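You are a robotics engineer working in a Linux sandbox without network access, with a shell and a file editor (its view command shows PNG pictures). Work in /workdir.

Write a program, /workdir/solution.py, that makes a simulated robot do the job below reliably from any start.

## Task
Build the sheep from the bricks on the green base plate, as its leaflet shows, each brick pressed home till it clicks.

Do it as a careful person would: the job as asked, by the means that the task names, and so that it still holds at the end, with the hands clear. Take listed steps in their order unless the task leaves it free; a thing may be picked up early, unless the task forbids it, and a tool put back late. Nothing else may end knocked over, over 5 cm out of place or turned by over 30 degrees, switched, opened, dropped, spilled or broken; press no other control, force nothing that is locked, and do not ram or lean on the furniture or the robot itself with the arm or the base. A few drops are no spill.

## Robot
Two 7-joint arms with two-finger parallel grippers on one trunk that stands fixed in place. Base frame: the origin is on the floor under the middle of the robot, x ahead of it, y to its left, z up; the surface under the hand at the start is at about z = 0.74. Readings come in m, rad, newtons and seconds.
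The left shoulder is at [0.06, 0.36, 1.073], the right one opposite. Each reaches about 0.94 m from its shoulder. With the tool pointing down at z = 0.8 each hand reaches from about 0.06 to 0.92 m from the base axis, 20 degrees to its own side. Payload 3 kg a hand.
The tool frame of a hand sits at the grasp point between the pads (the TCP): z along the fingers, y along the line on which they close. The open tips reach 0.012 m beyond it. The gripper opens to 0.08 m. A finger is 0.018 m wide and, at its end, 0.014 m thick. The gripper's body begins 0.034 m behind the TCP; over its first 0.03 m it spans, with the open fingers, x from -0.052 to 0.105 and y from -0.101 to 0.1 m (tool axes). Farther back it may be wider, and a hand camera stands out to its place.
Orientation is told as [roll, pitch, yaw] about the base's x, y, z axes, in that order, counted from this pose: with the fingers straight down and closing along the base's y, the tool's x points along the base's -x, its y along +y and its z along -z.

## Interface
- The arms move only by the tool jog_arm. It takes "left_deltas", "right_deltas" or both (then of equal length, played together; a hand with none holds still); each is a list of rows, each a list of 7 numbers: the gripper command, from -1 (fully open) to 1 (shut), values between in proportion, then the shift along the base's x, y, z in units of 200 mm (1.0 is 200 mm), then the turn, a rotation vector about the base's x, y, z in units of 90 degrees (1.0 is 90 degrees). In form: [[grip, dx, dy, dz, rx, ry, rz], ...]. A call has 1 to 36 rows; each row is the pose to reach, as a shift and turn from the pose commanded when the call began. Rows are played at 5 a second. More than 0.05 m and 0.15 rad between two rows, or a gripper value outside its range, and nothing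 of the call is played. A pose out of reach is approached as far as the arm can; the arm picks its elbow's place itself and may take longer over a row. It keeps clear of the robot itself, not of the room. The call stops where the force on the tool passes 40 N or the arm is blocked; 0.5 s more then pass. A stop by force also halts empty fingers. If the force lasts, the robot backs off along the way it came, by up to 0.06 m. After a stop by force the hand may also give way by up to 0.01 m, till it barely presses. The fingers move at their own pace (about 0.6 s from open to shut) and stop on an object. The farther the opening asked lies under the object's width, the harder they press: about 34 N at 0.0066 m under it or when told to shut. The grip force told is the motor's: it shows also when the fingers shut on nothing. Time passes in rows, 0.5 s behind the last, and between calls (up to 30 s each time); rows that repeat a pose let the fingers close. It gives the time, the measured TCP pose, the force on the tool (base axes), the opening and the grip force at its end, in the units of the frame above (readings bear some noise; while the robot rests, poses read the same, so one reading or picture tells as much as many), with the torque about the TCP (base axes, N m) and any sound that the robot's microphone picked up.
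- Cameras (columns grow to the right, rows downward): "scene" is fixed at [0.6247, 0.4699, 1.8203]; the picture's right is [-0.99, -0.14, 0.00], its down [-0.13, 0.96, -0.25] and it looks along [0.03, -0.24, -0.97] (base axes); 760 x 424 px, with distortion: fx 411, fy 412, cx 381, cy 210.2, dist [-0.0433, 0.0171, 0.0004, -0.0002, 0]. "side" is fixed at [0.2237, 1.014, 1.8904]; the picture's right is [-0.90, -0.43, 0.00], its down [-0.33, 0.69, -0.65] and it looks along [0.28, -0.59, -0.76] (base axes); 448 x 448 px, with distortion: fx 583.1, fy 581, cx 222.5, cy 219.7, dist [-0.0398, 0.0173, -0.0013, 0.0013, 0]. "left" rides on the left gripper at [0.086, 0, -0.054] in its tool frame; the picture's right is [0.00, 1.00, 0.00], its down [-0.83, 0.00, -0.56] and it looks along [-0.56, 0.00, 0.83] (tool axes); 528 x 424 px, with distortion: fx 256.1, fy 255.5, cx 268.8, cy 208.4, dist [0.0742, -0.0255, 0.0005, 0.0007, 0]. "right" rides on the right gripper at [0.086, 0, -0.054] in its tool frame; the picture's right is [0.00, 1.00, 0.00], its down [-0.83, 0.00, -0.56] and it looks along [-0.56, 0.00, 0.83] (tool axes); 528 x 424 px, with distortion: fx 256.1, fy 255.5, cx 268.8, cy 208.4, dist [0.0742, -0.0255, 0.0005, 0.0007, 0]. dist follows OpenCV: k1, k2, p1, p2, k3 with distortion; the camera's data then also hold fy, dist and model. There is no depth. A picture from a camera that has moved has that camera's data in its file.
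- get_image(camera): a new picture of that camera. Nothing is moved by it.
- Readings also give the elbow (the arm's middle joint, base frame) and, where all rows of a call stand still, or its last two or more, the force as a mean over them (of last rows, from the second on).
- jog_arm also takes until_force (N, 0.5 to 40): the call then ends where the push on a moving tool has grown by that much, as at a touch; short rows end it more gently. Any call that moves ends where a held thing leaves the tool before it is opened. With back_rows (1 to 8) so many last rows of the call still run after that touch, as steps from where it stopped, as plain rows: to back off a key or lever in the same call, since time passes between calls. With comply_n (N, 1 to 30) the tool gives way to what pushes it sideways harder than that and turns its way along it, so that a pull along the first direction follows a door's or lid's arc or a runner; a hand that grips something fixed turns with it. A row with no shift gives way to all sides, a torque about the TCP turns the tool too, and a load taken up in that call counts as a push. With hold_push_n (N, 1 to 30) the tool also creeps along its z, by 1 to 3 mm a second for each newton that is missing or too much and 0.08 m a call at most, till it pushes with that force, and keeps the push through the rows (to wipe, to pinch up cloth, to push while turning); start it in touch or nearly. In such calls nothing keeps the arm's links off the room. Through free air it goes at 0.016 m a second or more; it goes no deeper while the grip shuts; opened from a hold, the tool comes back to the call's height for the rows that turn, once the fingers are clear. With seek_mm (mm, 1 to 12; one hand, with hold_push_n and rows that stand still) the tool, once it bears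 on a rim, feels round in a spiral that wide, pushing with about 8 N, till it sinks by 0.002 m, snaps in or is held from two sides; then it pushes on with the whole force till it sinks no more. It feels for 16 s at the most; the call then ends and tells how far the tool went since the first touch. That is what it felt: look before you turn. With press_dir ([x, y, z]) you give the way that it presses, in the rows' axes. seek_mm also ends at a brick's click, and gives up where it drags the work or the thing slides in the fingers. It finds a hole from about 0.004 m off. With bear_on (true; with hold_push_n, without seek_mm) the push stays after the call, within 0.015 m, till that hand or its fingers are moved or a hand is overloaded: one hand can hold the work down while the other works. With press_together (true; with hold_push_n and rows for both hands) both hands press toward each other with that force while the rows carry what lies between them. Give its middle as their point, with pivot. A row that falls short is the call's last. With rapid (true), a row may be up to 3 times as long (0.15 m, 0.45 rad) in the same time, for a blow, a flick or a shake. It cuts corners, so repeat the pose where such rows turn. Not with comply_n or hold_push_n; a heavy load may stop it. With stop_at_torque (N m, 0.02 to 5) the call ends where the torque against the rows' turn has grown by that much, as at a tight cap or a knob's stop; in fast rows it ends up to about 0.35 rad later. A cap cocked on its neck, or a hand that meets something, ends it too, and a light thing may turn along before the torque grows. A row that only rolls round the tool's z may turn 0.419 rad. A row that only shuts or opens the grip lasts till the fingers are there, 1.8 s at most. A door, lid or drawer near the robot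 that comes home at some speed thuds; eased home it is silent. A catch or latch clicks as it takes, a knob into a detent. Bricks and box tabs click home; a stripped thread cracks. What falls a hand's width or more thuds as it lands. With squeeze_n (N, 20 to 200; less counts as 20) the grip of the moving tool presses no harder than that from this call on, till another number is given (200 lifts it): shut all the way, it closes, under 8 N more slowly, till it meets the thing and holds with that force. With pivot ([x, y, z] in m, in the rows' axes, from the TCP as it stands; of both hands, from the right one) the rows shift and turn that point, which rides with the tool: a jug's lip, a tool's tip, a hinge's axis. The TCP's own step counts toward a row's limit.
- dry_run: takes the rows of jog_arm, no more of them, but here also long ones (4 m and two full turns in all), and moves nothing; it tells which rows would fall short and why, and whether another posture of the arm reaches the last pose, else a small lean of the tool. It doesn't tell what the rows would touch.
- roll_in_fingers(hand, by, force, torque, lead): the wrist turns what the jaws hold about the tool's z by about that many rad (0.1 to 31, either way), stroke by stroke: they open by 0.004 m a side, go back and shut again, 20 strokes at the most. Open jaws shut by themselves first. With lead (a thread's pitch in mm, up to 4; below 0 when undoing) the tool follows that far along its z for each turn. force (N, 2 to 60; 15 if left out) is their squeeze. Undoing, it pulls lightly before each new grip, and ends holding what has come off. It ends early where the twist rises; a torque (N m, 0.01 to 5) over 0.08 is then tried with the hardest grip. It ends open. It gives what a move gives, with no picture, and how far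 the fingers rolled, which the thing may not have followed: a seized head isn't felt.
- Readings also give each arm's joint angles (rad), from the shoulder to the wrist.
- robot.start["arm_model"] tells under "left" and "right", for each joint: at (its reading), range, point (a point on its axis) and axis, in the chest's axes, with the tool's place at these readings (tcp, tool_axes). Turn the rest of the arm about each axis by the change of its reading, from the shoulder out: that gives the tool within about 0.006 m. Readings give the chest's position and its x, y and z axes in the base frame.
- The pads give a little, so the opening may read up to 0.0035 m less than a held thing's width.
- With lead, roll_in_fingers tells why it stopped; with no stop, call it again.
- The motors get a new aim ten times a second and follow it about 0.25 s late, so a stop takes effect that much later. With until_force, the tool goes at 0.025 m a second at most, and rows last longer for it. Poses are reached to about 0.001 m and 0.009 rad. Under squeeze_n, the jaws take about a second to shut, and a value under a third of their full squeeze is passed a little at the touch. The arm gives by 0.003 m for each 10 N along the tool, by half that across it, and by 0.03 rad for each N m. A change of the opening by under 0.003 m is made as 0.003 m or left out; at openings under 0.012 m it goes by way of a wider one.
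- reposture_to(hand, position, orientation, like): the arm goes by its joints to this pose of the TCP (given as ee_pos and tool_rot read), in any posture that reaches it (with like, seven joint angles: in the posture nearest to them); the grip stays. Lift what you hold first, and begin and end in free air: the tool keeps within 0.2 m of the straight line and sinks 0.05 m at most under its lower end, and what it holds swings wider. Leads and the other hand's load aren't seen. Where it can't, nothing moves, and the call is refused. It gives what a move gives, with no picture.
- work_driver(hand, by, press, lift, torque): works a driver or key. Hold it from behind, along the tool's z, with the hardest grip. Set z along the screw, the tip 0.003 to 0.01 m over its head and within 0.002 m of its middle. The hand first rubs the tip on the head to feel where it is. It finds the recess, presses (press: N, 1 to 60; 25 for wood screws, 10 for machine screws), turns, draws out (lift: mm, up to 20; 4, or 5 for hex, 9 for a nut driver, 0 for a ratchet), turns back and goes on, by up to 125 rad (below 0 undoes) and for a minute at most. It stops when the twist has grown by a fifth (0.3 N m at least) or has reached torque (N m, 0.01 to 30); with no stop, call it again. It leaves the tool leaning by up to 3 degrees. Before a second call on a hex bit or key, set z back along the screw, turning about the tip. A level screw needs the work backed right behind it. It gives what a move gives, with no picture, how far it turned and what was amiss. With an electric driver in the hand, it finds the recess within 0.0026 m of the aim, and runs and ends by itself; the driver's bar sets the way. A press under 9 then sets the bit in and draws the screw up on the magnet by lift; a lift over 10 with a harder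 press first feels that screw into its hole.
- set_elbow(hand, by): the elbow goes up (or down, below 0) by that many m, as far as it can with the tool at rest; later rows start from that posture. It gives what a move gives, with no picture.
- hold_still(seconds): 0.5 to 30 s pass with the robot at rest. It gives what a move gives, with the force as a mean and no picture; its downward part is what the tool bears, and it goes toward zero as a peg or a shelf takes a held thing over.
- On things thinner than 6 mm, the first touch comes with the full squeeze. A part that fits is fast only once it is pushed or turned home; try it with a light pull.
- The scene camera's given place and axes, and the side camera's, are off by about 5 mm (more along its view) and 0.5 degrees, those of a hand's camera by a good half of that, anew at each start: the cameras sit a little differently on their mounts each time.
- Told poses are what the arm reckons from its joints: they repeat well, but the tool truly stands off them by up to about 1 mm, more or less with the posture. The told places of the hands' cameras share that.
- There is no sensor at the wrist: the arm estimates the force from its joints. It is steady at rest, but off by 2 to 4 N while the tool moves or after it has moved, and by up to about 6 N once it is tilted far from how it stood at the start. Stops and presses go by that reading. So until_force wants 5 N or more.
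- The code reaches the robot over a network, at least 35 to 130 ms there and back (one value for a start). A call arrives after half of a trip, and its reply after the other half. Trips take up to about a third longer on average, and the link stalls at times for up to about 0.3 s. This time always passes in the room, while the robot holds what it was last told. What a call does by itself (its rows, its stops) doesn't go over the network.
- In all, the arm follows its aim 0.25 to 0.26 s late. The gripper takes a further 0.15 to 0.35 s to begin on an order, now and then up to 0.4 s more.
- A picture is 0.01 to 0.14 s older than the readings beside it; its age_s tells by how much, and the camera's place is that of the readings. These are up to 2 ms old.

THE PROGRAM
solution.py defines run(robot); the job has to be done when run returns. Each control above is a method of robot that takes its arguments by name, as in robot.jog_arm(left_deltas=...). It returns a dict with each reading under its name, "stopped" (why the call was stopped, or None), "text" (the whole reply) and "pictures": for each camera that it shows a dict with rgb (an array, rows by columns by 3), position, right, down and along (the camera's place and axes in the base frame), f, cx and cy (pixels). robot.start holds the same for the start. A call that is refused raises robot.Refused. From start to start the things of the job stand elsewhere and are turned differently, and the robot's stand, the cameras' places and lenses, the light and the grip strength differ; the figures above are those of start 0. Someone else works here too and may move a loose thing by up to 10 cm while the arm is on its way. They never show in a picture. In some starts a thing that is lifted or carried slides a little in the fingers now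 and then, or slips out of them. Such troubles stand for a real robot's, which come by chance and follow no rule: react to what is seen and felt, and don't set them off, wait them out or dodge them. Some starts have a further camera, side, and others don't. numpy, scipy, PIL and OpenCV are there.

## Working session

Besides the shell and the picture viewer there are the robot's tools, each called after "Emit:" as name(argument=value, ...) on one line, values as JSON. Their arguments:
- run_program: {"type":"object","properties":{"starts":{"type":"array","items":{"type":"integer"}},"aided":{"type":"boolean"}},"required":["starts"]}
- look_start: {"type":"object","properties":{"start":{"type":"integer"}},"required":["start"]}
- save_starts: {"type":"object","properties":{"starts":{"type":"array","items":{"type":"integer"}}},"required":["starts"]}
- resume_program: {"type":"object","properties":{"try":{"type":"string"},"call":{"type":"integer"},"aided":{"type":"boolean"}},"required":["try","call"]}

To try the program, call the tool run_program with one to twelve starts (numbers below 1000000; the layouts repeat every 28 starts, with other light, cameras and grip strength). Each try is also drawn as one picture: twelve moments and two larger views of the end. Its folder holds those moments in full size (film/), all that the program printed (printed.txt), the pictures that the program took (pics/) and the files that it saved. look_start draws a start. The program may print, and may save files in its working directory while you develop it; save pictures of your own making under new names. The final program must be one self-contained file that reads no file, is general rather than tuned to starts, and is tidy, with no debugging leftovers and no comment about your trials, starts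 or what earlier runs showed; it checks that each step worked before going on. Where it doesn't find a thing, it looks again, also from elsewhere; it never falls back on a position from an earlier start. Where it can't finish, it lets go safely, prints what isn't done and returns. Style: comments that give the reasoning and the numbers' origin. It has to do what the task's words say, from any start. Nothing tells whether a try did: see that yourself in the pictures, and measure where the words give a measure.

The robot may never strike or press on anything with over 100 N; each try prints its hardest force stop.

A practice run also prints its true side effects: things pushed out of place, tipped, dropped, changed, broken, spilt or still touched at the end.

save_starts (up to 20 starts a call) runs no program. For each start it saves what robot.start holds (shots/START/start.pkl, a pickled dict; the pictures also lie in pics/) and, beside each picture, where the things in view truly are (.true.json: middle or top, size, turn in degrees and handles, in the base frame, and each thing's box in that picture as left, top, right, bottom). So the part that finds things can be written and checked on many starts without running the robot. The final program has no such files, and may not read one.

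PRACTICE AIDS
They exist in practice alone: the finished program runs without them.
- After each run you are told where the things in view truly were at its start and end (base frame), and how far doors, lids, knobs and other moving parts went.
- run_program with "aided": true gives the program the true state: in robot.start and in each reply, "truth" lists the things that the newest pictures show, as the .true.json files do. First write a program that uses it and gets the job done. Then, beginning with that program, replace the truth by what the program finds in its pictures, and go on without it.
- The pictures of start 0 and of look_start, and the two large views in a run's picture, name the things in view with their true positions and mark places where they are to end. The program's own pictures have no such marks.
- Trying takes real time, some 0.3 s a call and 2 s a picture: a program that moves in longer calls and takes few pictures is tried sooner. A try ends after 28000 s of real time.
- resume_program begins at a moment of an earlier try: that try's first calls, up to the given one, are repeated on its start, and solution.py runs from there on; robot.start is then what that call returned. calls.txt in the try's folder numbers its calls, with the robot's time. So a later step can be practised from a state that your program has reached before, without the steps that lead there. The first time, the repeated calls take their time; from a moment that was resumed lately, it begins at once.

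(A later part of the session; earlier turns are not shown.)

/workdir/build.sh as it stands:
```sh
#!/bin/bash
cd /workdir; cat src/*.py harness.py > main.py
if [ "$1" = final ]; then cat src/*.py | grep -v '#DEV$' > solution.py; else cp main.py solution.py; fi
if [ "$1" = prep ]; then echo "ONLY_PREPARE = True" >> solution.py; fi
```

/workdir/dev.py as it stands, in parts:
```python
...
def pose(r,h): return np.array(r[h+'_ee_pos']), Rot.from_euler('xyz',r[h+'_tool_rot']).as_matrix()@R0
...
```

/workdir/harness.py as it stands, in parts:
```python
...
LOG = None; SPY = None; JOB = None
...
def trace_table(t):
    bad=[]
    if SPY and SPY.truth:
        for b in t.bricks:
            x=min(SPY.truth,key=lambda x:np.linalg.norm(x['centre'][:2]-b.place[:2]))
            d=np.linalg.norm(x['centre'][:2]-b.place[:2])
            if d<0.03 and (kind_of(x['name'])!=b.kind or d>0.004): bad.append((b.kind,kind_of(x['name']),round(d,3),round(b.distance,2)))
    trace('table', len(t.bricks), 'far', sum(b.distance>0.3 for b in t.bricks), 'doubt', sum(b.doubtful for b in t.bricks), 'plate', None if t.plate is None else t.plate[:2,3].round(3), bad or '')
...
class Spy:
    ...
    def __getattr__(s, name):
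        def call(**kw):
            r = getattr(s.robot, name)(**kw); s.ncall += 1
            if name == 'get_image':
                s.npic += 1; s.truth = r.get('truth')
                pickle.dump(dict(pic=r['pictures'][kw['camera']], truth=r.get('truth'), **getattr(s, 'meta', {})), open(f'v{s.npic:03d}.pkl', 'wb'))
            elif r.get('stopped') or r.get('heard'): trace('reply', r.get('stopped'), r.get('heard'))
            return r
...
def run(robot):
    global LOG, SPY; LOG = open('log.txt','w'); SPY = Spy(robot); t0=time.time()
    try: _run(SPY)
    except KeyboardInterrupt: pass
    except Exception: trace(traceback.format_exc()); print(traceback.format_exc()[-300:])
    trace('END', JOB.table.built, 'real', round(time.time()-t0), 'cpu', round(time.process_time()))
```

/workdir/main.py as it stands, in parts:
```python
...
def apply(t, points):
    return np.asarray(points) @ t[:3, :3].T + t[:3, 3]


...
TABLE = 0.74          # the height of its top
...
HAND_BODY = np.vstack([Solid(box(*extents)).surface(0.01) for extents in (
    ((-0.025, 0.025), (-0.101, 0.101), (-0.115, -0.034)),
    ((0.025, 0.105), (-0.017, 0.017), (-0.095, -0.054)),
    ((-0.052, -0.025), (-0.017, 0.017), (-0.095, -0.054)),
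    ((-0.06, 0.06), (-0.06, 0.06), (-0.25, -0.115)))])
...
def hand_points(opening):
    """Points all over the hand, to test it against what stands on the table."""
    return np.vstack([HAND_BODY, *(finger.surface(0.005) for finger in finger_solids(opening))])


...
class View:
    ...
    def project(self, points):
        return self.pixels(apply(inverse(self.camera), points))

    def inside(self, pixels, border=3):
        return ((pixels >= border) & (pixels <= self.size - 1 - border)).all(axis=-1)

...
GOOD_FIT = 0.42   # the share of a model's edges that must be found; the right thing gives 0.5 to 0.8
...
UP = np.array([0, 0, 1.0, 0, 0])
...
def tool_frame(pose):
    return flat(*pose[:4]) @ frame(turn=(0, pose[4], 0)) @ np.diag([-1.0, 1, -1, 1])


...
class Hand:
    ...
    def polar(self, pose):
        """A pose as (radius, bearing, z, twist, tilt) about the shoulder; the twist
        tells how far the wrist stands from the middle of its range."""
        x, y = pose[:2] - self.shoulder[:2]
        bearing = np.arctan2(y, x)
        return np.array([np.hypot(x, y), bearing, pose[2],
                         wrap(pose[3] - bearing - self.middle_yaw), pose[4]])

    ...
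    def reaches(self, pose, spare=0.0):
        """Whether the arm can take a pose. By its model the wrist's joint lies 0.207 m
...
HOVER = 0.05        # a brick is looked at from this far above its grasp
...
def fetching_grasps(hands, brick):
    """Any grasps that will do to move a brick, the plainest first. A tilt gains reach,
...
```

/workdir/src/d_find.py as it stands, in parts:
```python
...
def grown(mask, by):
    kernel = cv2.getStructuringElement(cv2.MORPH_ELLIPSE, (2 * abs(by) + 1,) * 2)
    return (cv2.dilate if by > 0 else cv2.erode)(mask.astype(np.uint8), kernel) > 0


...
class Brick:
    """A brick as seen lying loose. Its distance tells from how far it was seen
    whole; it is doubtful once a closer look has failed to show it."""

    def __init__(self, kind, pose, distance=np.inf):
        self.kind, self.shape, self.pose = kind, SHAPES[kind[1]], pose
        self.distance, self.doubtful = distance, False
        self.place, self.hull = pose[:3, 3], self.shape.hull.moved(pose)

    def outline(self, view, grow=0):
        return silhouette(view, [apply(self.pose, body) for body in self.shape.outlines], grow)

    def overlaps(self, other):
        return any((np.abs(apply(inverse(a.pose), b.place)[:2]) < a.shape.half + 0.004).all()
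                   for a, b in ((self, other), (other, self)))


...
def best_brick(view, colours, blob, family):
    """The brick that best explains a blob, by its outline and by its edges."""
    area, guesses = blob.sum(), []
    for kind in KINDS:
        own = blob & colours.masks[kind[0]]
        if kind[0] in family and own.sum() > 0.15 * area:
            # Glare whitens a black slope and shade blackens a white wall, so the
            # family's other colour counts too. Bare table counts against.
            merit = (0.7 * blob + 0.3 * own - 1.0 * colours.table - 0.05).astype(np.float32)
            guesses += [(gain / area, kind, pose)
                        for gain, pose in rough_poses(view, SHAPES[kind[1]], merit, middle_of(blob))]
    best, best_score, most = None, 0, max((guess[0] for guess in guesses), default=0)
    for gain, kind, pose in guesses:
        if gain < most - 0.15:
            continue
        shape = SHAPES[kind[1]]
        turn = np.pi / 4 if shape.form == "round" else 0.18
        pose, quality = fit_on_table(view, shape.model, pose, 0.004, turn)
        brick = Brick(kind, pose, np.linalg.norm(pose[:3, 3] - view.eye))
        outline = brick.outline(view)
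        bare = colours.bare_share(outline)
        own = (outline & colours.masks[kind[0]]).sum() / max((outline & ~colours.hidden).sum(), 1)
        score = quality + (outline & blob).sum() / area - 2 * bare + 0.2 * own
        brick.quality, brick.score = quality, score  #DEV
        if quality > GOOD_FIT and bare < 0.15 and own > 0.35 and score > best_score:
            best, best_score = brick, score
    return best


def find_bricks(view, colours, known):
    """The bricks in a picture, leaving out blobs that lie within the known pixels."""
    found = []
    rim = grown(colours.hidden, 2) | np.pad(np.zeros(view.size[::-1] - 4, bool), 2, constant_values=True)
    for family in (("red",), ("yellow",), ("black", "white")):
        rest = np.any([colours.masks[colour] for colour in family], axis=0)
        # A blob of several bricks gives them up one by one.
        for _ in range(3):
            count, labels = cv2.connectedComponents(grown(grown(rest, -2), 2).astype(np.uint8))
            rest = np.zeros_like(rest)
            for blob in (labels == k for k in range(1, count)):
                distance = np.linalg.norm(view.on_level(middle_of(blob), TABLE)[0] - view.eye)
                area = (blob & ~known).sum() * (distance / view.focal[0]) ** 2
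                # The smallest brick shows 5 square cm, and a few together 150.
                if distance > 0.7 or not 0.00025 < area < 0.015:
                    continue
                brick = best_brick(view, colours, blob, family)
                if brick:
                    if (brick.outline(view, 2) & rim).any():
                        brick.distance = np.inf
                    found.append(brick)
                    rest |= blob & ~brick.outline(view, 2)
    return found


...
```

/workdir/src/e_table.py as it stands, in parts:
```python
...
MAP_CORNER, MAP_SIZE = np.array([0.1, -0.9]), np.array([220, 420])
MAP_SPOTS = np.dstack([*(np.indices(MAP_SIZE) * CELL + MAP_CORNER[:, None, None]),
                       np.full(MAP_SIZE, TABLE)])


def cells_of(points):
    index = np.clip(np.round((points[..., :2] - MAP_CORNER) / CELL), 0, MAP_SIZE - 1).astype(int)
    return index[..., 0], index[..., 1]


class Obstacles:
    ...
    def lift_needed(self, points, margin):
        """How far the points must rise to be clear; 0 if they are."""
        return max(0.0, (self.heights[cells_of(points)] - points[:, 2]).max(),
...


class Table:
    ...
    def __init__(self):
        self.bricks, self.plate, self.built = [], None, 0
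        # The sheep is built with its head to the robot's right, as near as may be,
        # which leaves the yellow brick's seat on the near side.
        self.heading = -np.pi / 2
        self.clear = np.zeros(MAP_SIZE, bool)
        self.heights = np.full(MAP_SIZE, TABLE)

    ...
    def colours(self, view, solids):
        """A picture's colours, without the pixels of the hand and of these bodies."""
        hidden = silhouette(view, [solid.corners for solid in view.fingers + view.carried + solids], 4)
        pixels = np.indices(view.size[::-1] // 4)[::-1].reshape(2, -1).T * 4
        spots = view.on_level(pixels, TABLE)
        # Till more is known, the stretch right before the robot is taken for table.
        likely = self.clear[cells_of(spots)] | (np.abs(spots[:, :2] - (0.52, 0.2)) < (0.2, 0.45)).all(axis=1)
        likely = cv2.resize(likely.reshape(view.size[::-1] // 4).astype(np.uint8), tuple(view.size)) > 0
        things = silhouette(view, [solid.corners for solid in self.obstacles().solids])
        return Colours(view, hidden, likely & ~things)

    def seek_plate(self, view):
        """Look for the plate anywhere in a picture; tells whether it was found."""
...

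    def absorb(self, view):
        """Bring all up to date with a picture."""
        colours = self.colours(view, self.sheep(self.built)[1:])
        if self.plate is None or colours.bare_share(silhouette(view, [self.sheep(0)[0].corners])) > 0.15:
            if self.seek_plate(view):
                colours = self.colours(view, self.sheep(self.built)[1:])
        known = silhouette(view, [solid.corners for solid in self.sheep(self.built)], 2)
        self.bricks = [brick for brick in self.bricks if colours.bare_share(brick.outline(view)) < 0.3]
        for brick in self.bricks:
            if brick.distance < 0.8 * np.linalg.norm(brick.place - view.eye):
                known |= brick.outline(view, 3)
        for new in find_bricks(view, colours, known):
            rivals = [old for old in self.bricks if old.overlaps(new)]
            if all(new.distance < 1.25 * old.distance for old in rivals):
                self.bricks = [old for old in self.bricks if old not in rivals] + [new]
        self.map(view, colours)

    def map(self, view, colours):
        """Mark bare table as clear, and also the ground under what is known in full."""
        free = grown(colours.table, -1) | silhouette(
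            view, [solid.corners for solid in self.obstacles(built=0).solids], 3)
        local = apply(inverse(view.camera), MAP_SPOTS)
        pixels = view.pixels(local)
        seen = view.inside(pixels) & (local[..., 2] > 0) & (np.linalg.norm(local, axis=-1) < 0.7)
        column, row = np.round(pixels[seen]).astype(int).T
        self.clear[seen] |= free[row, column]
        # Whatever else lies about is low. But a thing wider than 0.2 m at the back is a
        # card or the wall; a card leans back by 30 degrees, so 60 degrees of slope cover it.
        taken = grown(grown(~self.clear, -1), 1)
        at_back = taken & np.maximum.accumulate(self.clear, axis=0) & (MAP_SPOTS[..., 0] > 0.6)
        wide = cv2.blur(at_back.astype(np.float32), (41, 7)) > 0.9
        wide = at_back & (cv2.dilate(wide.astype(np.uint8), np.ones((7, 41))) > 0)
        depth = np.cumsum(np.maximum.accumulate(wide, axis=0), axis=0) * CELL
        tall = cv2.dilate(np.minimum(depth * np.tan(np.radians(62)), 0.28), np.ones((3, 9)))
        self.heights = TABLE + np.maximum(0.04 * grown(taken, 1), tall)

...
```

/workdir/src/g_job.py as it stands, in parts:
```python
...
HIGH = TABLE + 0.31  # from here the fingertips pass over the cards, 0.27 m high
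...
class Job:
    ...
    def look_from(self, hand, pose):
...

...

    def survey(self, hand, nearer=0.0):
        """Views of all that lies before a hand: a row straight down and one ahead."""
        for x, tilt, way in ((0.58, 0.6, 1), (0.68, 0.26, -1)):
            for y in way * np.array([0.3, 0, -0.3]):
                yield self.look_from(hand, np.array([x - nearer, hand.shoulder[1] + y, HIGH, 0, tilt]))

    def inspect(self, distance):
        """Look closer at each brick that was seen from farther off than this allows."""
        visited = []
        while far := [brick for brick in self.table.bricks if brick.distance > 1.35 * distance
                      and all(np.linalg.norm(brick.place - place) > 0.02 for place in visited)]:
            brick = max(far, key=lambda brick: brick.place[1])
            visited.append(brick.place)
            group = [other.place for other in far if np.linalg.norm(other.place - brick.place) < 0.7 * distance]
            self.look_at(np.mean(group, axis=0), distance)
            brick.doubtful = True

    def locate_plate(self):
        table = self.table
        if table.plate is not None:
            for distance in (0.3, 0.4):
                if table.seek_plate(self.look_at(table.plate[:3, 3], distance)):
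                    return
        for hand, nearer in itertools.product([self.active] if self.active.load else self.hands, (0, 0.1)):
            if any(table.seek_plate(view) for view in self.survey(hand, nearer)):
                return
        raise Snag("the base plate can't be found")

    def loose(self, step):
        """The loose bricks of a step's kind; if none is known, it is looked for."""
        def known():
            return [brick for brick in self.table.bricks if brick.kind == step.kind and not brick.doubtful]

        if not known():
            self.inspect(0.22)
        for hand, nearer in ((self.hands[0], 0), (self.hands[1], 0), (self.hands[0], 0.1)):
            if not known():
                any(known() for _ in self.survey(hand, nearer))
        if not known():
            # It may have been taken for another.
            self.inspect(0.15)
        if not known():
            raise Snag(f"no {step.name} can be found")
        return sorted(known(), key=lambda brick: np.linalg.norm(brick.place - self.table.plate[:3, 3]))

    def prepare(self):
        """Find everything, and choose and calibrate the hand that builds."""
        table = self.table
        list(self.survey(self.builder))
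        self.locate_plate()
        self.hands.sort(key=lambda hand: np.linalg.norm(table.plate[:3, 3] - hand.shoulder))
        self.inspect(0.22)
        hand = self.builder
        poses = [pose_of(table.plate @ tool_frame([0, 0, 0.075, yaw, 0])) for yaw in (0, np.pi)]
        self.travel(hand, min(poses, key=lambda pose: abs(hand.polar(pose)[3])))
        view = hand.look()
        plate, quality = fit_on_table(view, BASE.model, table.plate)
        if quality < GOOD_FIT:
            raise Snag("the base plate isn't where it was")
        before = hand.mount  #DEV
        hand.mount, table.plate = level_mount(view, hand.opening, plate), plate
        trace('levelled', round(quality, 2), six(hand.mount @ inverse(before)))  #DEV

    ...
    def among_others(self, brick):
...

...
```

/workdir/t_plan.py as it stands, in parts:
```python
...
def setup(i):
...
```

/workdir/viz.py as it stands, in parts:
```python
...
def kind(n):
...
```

```bash
cd /workdir
python - <<'E'
s=open('src/d_find.py').read()
s=s.replace('''        if quality > GOOD_FIT and bare < 0.15 and own > 0.35 and score > best_score:
            best, best_score = brick, score
    return best
''','''        if quality > GOOD_FIT and bare < 0.15 and own > 0.35 and score > best_score:
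            best, best_score = brick, score
    return best


def stands_free(view, colours, brick):
    """Whether a brick is seen whole and with table round it, unlike one in print."""
    outline = brick.outline(view)
    ring = grown(outline, 7) & ~grown(outline, 3) & ~colours.hidden
    brick.ring = round((ring & colours.table).sum() / max(ring.sum(), 1), 2)  #DEV
    return (view.inside(view.project(brick.hull.corners), 1).all()
            and (outline & colours.hidden).sum() < 0.04 * outline.sum()
            and (ring & colours.table).sum() > 0.5 * ring.sum())
''')
s=s.replace('''    rim = grown(colours.hidden, 2) | np.pad(np.zeros(view.size[::-1] - 4, bool), 2, constant_values=True)
''','')
s=s.replace('''                    if (brick.outline(view, 2) & rim).any():
                        brick.distance = np.inf
                    found.append(brick)
''','''                    found += [brick] if stands_free(view, colours, brick) else []
''')
s=s.replace('''Its distance tells from how far it was seen
    whole; it''','''Its distance tells from how far it was
    seen; it''')
open('src/d_find.py','w').write(s)
s=open('src/e_table.py').read()
s=s.replace('''        self.clear[seen] |= free[row, column]
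''','''        self.clear[seen] |= free[row, column]
        # Floor and walls can look like the table, but they don't join up with it.
        _, labels = cv2.connectedComponents(grown(self.clear, -2).astype(np.uint8))
        top = grown(np.isin(labels, labels[AHEAD & (labels > 0)]), 2)
''')
s=s.replace("taken = grown(grown(~self.clear, -1), 1)","taken = grown(grown(~top, -1), 1)").replace("np.maximum.accumulate(self.clear, axis=0)","np.maximum.accumulate(top, axis=0)")
s=s.replace("np.minimum(depth * np.tan(np.radians(62)), 0.28)","depth * np.tan(np.radians(62))")
s=s.replace('''        # Till more is known, the stretch right before the robot is taken for table.
        likely = self.clear[cells_of(spots)] | (np.abs(spots[:, :2] - (0.52, 0.2)) < (0.2, 0.45)).all(axis=1)
''','''        likely = (AHEAD | (self.heights == TABLE))[cells_of(spots)]
''')
s=s.replace('''                       np.full(MAP_SIZE, TABLE)])
''','''                       np.full(MAP_SIZE, TABLE)])
# Till more is known, the stretch right before the robot is taken for table.
AHEAD = (np.abs(MAP_SPOTS[..., :2] - (0.52, 0.1)) < (0.2, 0.5)).all(axis=-1)
LOW_THING = 0.04  # the height allowed for whatever else lies about
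''')
s=s.replace("self.heights = np.full(MAP_SIZE, TABLE)","self.heights = np.full(MAP_SIZE, TABLE + LOW_THING)").replace("np.maximum(0.04 * grown(taken, 1), tall)","np.maximum(LOW_THING * grown(taken, 1), tall)")
s=s.replace('''        # Whatever else lies about is low. But a thing wider than 0.2 m at the back is a
        # card or the wall; a card leans back by 30 degrees, so 60 degrees of slope cover it.
''','''        # A thing wider than 0.2 m at the back is a card or the wall. A card leans back
        # by 30 degrees, so a ramp a little steeper than 60 degrees covers it.
''')
s=s.replace('''        self.map(view, colours)
''','''        self.map(view, colours)
        self.bricks = [brick for brick in self.bricks if self.heights[cells_of(brick.place)] <= TABLE + LOW_THING
                       and self.top[cells_of(brick.place)]]
''')
s=s.replace("        top = grown(np.isin","        self.top = grown(np.isin").replace("grown(~top,","grown(~self.top,").replace("accumulate(top,","accumulate(self.top,")
s=s.replace("self.clear = np.zeros(MAP_SIZE, bool)","self.clear, self.top = np.zeros((2, *MAP_SIZE), bool)")
open('src/e_table.py','w').write(s)

s=open('src/g_job.py').read()
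a=s.index('    def survey'); b=s.index('    def inspect')
s=s[:a]+'''    def survey(self, nearer=0.0):
        """Views of the whole table, by turns straight down and a little ahead."""
        for row, y in enumerate((-0.27, 0.66, 0.36, 0.06)):
            hand = min(self.hands, key=lambda hand: abs(y - hand.shoulder[1]))
            if hand is self.active or not self.active.load:
                for x, tilt in ((0.58, 0.6), (0.68, 0.26))[::1 if row % 2 else -1]:
                    yield self.look_from(hand, np.array([x - nearer, y + nearer / 2, HIGH, 0, tilt]))

'''+s[b:]
s=s.replace('''        for hand, nearer in itertools.product([self.active] if self.active.load else self.hands, (0, 0.1)):
            if any(table.seek_plate(view) for view in self.survey(hand, nearer)):
                return
        raise Snag''','''        if not any(table.seek_plate(view) for nearer in (0, 0.1) for view in self.survey(nearer)):
            raise Snag''')
s=s.replace('''        for hand, nearer in ((self.hands[0], 0), (self.hands[1], 0), (self.hands[0], 0.1)):
            if not known():
                any(known() for _ in self.survey(hand, nearer))
''','''        if not known():
            any(known() for nearer in (0.1, 0) for _ in self.survey(nearer))
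''')
s=s.replace("list(self.survey(self.builder))","list(self.survey())")
s=s.replace("y + nearer / 2","y * (1 - nearer)")
open('src/g_job.py','w').write(s)
s=open('harness.py').read()
s=s.replace("            elif r.get('stopped')","            if name != 'get_image':\n                for h in ('left','right'):\n                    if h+'_deltas' in kw or kw.get('hand')==h: print(s.ncall,name[:3],h[0],r[h+'_ee_pos'],r[h+'_tool_rot'],r[h+'_joint angles'],r[h+'_elbow'],file=JLOG,flush=True)\n            if r.get('stopped')")
s=s.replace("global LOG, SPY; LOG","global LOG, SPY, JLOG; JLOG=open('joints.txt','w'); LOG")
s=s.replace("round(d,3),round(b.distance,2)","float(round(d,3)),float(round(b.distance,2))")
open('harness.py','w').write(s)
E
./build.sh prep; sed -i 's/if d>0.004 or kind_of(x\[.name.\])!=b.kind:/if d>0.004 or kind_of(x["name"])!=b.kind or b.ring<0.8:/' t_replay.py; python t_replay.py 011_start1 011_start7 011_start19 011_start22
cat > t_y.py <<'E'
from t_plan import *
job=setup(1); t=job.table; b=[b for b in t.bricks if b.kind[0]=='yellow'][0]
G=fetching_grasps(job.hands,b); print(len(G))
for g in G[:8]:
    tool=tool_frame(g.pose); print(g.hand.side,g.pose.round(3),g.fits,g.hand.reaches(g.pose+HOVER*UP),b.hull.lift_needed(apply(tool,HAND_BODY),0.002),job.among_others(b).lift_needed(apply(tool,hand_points(g.opening)),0.0015))
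h=job.hands[1]
for yaw in range(0,360,15): 
    p=np.array([*b.place[:2],0.7614,np.radians(yaw),np.radians(45)]); print(yaw,h.reaches(p),h.polar(p)[3].round(2),end=';')
E
python t_y.py
```

```text
011_start1 15
011_start7 15
011_start19 14
011_start22 ('white', '2x6 plate') [0.84 0.08] q 0.54 s 1.41 0.5 0.127 0.82
011_start22 16
0
0 False 0.38;15 False 0.64;30 False 0.9;45 False 1.16;60 False 1.43;75 False 1.69;90 False 1.95;105 False 2.21;120 False 2.47;135 False 2.74;150 False 3.0;165 False -3.02;180 False -2.76;195 False -2.5;210 False -2.24;225 False -1.98;240 False -1.72;255 False -1.45;270 False -1.19;285 False -0.93;300 False -0.67;315 False -0.41;330 False -0.14;345 False 0.12;
```

```bash
cd /workdir && cat build.sh && wc -l src/*.py harness.py && cat src/a_geom.py
```

```text
#!/bin/bash
cd /workdir; cat src/*.py harness.py > main.py
if [ "$1" = final ]; then cat src/*.py | grep -v '#DEV$' > solution.py; else cp main.py solution.py; fi
if [ "$1" = prep ]; then echo "ONLY_PREPARE = True" >> solution.py; fi
  290 src/a_geom.py
  225 src/b_view.py
  157 src/c_hand.py
  190 src/d_find.py
  121 src/e_table.py
  170 src/f_plan.py
  376 src/g_job.py
   68 harness.py
 1597 total
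import contextlib
import functools
import itertools
import re

import cv2
import numpy as np
from scipy.spatial import ConvexHull
from scipy.spatial.transform import Rotation

# ----------------------------------------------------------------------------
# Frames (4 x 4 matrices; metres and radians throughout)
# ----------------------------------------------------------------------------


def frame(xyz=(0, 0, 0), turn=(0, 0, 0)):
    """A frame from its origin and a rotation vector."""
    t = np.eye(4)
    t[:3, :3] = cv2.Rodrigues(np.array(turn, float))[0]
    t[:3, 3] = xyz
    return t


def flat(x, y, z, yaw):
    return frame((x, y, z), (0, 0, yaw))


def inverse(t):
    r = np.eye(4)
    r[:3, :3] = t[:3, :3].T
    r[:3, 3] = -t[:3, :3].T @ t[:3, 3]
    return r


def apply(t, points):
    return np.asarray(points) @ t[:3, :3].T + t[:3, 3]


def rotvec(t):
    return Rotation.from_matrix(t[:3, :3]).as_rotvec()


def yaw_of(t):
    return np.arctan2(t[1, 0], t[0, 0])


def wrap(angle, period=2 * np.pi):
    return (angle + period / 2) % period - period / 2


def raised(t, height):
    return frame((0, 0, height)) @ t


def box(x, y, z):
    """Corners of a box from its (low, high) extents."""
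    return np.array(list(itertools.product(x, y, z)), float)


class Solid:
    """A convex body: its corners and the planes that bound it."""

    def __init__(self, corners, planes=None):
        self.corners = np.asarray(corners, float)
        if planes is None:
            planes = np.unique(ConvexHull(self.corners).equations.round(7), axis=0)
        self.planes = planes

    def moved(self, t):
        return Solid(apply(t, self.corners), self.planes @ inverse(t))

    def surface(self, spacing):
        """Points spread over its faces."""
        axes = [np.linspace(low, high, int((high - low) / spacing) + 2)
                for low, high in zip(self.corners.min(axis=0), self.corners.max(axis=0))]
        grid = np.stack(np.meshgrid(*axes), axis=-1).reshape(-1, 3)
        outside = (grid @ self.planes[:, :3].T + self.planes[:, 3]).max(axis=1)
        return np.vstack([self.corners, grid[np.abs(outside) < spacing / 3]])

    def lift_needed(self, points, margin):
        """How far the points must rise to pass over the body, grown by margin."""
        low, high = self.corners.min(axis=0) - margin, self.corners.max(axis=0) + margin
        points = points[(points < high).all(axis=1) & (points[:, :2] > low[:2]).all(axis=1)]
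        planes = self.planes[self.planes[:, 2] > -0.01]
        within = margin - points @ planes[:, :3].T - planes[:, 3]
        return (within / np.maximum(planes[:, 2], 1e-6)).min(axis=1).max(initial=0.0)

    def hides(self, points, eye, margin):
        """Which points the body, grown by margin, hides from the eye."""
        out = points @ self.planes[:, :3].T + self.planes[:, 3] - margin
        rate = (eye - points) @ self.planes[:, :3].T
        cross = -out / np.where(np.abs(rate) < 1e-12, 1e-12, rate)
        enter = np.where(rate < 0, cross, 0).max(axis=1)
        leave = np.where(rate >= 0, cross, 1).min(axis=1)
        return np.maximum(enter, 0) < leave


# ----------------------------------------------------------------------------
# The bricks
# ----------------------------------------------------------------------------

TABLE = 0.74          # the height of its top
PITCH = 0.016         # from stud to stud
LAYER = 0.0064        # a plate's height; a brick has three
PLAY = 0.00027        # a bevelled wall shows this far inside the stud grid
STUD_HEIGHT = 0.004
STUD_RADIUS = 0.0047
HOLE_RADIUS = 0.00285
SLOPE_LIP = 0.0036    # the upright strip at the foot of a slope


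class Model:
    """Bodies, studs and the edges a camera can see, in a frame of their own.

    Each row of edges is one sample: its point, its tangent, and 1 if the edge is
    known to be darker on its inner side, as the rim of a stud's hole is.
    """

    def __init__(self, solids, studs, edges):
        self.solids, self.studs, self.edges = solids, studs, edges

    def moved(self, t):
        edges = np.c_[apply(t, self.edges[:, :3]), self.edges[:, 3:6] @ t[:3, :3].T, self.edges[:, 6]]
        return Model([s.moved(t) for s in self.solids], apply(t, self.studs), edges)

    def __add__(self, other):
        return Model(self.solids + other.solids, np.vstack([self.studs, other.studs]),
                     np.vstack([self.edges, other.edges]))

    def seen_edges(self, eye, blockers=()):
        """The edge samples in sight of the eye; blockers are other solids."""
        edges = self.edges
        for solids, margin in ((self.solids, -0.00015), (blockers, 0.0005)):
            for solid in solids:
                edges = edges[~solid.hides(edges[:, :3], eye, margin)]
        # A stud hides a point if the line of sight passes it below its top.
        sight = eye - edges[:, :3]
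        if len(self.studs) and len(edges) and sight[:, 2].min() > 0:
            run = sight[:, None, :2] / sight[:, None, 2:]
            away = self.studs[None] - edges[:, None, :3]
            rise = (away[..., :2] * run).sum(-1) / np.maximum((run ** 2).sum(-1), 1e-9)
            top = away[..., 2] + STUD_HEIGHT
            rise = np.clip(rise, np.maximum(away[..., 2], 0), top)
            miss = np.linalg.norm(away[..., :2] - run * rise[..., None], axis=-1)
            edges = edges[~((miss < STUD_RADIUS + 0.0003) & (top > 0.0005)).any(axis=1)]
        return edges


def line_samples(a, b, dark=False):
    """A sample each millimetre, sparing the corners, where edges meet."""
    a, b = np.array(a, float), np.array(b, float)
    length = np.linalg.norm(b - a)
    along = np.arange(0.001, length - 0.0008, 0.001)[:, None]
    way = (b - a) / length
    return np.c_[a + along * way, np.tile([*way, dark], (len(along), 1))]


def circle_samples(middle, radius, count, dark=False):
    angle = (np.arange(count) + 0.5) * 2 * np.pi / count
    cos, sin, zero = np.cos(angle), np.sin(angle), np.zeros(count)
    return np.c_[middle + radius * np.c_[cos, sin, zero], -sin, cos, zero, zero + dark]


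class Shape:
    """A kind of brick. Its frame sits in the middle of its underside, x along
    its length; a slope falls toward +x."""

    def __init__(self, long, wide, layers, form="box"):
        self.form, self.height = form, layers * LAYER
        self.half = np.array([long, wide]) * PITCH / 2 - PLAY
        # The turn after which the shape looks the same again.
        self.period = 2 * np.pi / (1 if form == "slope" else 4 if long == wide else 2)
        (hx, hy), h = self.half, self.height
        columns = (np.arange(long) - (long - 1) / 2) * PITCH
        rows = (np.arange(wide) - (wide - 1) / 2) * PITCH
        if form == "round":
            edges = [circle_samples((0, 0, z), hx, 96) for z in (0, h)]
            corners = np.vstack([circle_samples((0, 0, z), hx, 24)[:, :3] for z in (0, h)])
        else:
            side = [(-hx, 0), (hx, 0), (hx, h), (-hx, h)]
            if form == "slope":
                side[2:3] = [(hx, SLOPE_LIP), (0, h)]
                columns = columns[:1]
            corners = [(x, y, z) for x, z in side for y in (-hy, hy)]
            edges = [line_samples((x, -hy, z), (x, hy, z)) for x, z in side]
            for (x0, z0), (x1, z1) in zip(side, side[1:] + side[:1]):
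                edges += [line_samples((x0, y, z0), (x1, y, z1)) for y in (-hy, hy)]
        studs = np.array([(x, y, h) for x in columns for y in rows])
        edges += [circle_samples(s + (0, 0, STUD_HEIGHT), HOLE_RADIUS, 16, True) for s in studs]
        self.model = Model([Solid(corners)], studs, np.vstack(edges))
        ring = np.vstack([circle_samples((0, 0, z), STUD_RADIUS, 8)[:, :3]
                          for z in (0, STUD_HEIGHT)])
        self.outlines = [self.model.solids[0].corners] + [s + ring for s in studs]
        self.hull = Solid(np.vstack(self.outlines))


BASE = Shape(10, 6, 1)
SHAPES = {
    "2x2 brick": Shape(2, 2, 3), "2x3 brick": Shape(3, 2, 3), "2x4 brick": Shape(4, 2, 3),
    "1x2 brick": Shape(2, 1, 3), "slope": Shape(2, 2, 3, "slope"),
    "round brick": Shape(2, 2, 3, "round"), "2x2 plate": Shape(2, 2, 1),
    "2x4 plate": Shape(4, 2, 1), "2x6 plate": Shape(6, 2, 1), "1x4 plate": Shape(4, 1, 1),
}


class Step:
    """One brick of the leaflet and its seat in the base plate's frame. Where it
    goes in beside another, aside is the way that leads off that one."""

    def __init__(self, colour, shape, x, y, layer, quarter_turns=0, aside=(0, 0)):
        self.kind, self.shape = (colour, shape), SHAPES[shape]
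        self.name, self.aside = f"{colour} {shape}", np.array([*aside, 0.0])
        self.seat = flat(x * PITCH, y * PITCH, (1 + layer) * LAYER, quarter_turns * np.pi / 2)

    def studs_under(self, studs):
        """Those of the studs that this brick sits on."""
        local = np.abs(apply(inverse(self.seat), studs))
        return studs[(local < [*self.shape.half, 0.001]).all(axis=1)]


# The leaflet's steps 2 to 10, in its order (step 1 is the base plate). A brick's
# middle is counted in studs from the plate's middle, x toward the sheep's head,
# and its underside in plate heights above the plate.
SHEEP = [
    Step("black", "2x2 brick", -2, 0, 0),                      # 2: hind legs
    Step("black", "2x2 brick", 2, 0, 0),                       #    forelegs
    Step("white", "2x6 plate", 0, 0, 3),                       # 3: belly
    Step("white", "2x4 brick", -2, 0, 4),                      # 4: lower body
    Step("white", "2x4 brick", 2, 0, 4, aside=(1, 0)),
    Step("white", "slope", -3, 0, 7, 2),                       # 5: rump
    Step("white", "2x4 brick", 0, 0, 7, aside=(1, 0)),         #    upper body
    Step("white", "2x2 brick", 3, 0, 7, aside=(1, 0)),
    Step("white", "2x4 plate", 0, 0, 10),                      # 6: back
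    Step("red", "2x2 plate", 3, 0, 10, aside=(1, 0)),          #    collar
    Step("black", "2x3 brick", 3.5, 0, 11),                    # 7: head
    Step("black", "1x4 plate", 2.5, 0, 14, 1),                 # 8: ears
    Step("black", "slope", 4, 0, 14, aside=(1, 0)),            #    face
    Step("white", "1x2 brick", 2.5, 0, 15, 1, aside=(-1, 0)),  # 9: tuft
    Step("yellow", "round brick", -4, -2, 0, aside=(0, -1)),   # 10: by the rump
]
KINDS = sorted({step.kind for step in SHEEP})
# BUILT[n] is the base plate with the first n bricks on it.
BUILT = list(itertools.accumulate((step.shape.model.moved(step.seat) for step in SHEEP),
                                  initial=BASE.model))


# ----------------------------------------------------------------------------
# The hand (tool axes: z along the fingers, y across the jaws, the camera at +x)
# ----------------------------------------------------------------------------

TIP = 0.012           # the fingertips reach this far beyond the tool's origin
FULL_OPENING = 0.08
# The gripper's body, the camera, the box opposite it, and the wrist.
HAND_BODY = np.vstack([Solid(box(*extents)).surface(0.01) for extents in (
    ((-0.025, 0.025), (-0.101, 0.101), (-0.115, -0.034)),
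    ((0.025, 0.105), (-0.017, 0.017), (-0.095, -0.054)),
    ((-0.052, -0.025), (-0.017, 0.017), (-0.095, -0.054)),
    ((-0.06, 0.06), (-0.06, 0.06), (-0.25, -0.115)))])


def finger_solids(opening):
    """Each finger as its pad and the shank that flares out above it."""
    solids = []
    for side in (-1, 1):
        y = side * (opening / 2 + np.array([0, 0.0145, 0.006, 0.011, 0.027]))
        solids.append(Solid(box((-0.009, 0.009), y[:2], (-0.007, TIP))))
        solids.append(Solid(np.vstack([box((-0.009, 0.009), (y[2], y[1]), (-0.006,)),
                                       box((-0.011, 0.011), y[3:], (-0.022, -0.04))])))
    return solids


@functools.lru_cache(maxsize=64)
def hand_points(opening):
    """Points all over the hand, to test it against what stands on the table."""
    return np.vstack([HAND_BODY, *(finger.surface(0.005) for finger in finger_solids(opening))])


def pad_edges(opening):
    """The outline of the dark rubber pads as the hand's camera sees it, run round
    anticlockwise. The sizes are measured on the gripper."""
    half, top, end = 0.009, -0.006, 0.0089
    edges = []
    for side in (-1, 1):
        inner, back, side_back = side * (opening / 2 + np.array([0.002, 0.0085, 0.0094]))
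        for a, b in (((half, inner, end), (half, side_back, end)),
                     ((half, side_back, end), (half, side_back, top)),
                     ((half, back, top), (-half, back, top)),
                     ((-half, back, top), (-half, inner, top))):
            edges.append(line_samples(*(a, b)[::-side], dark=True))
    return np.vstack(edges)
```

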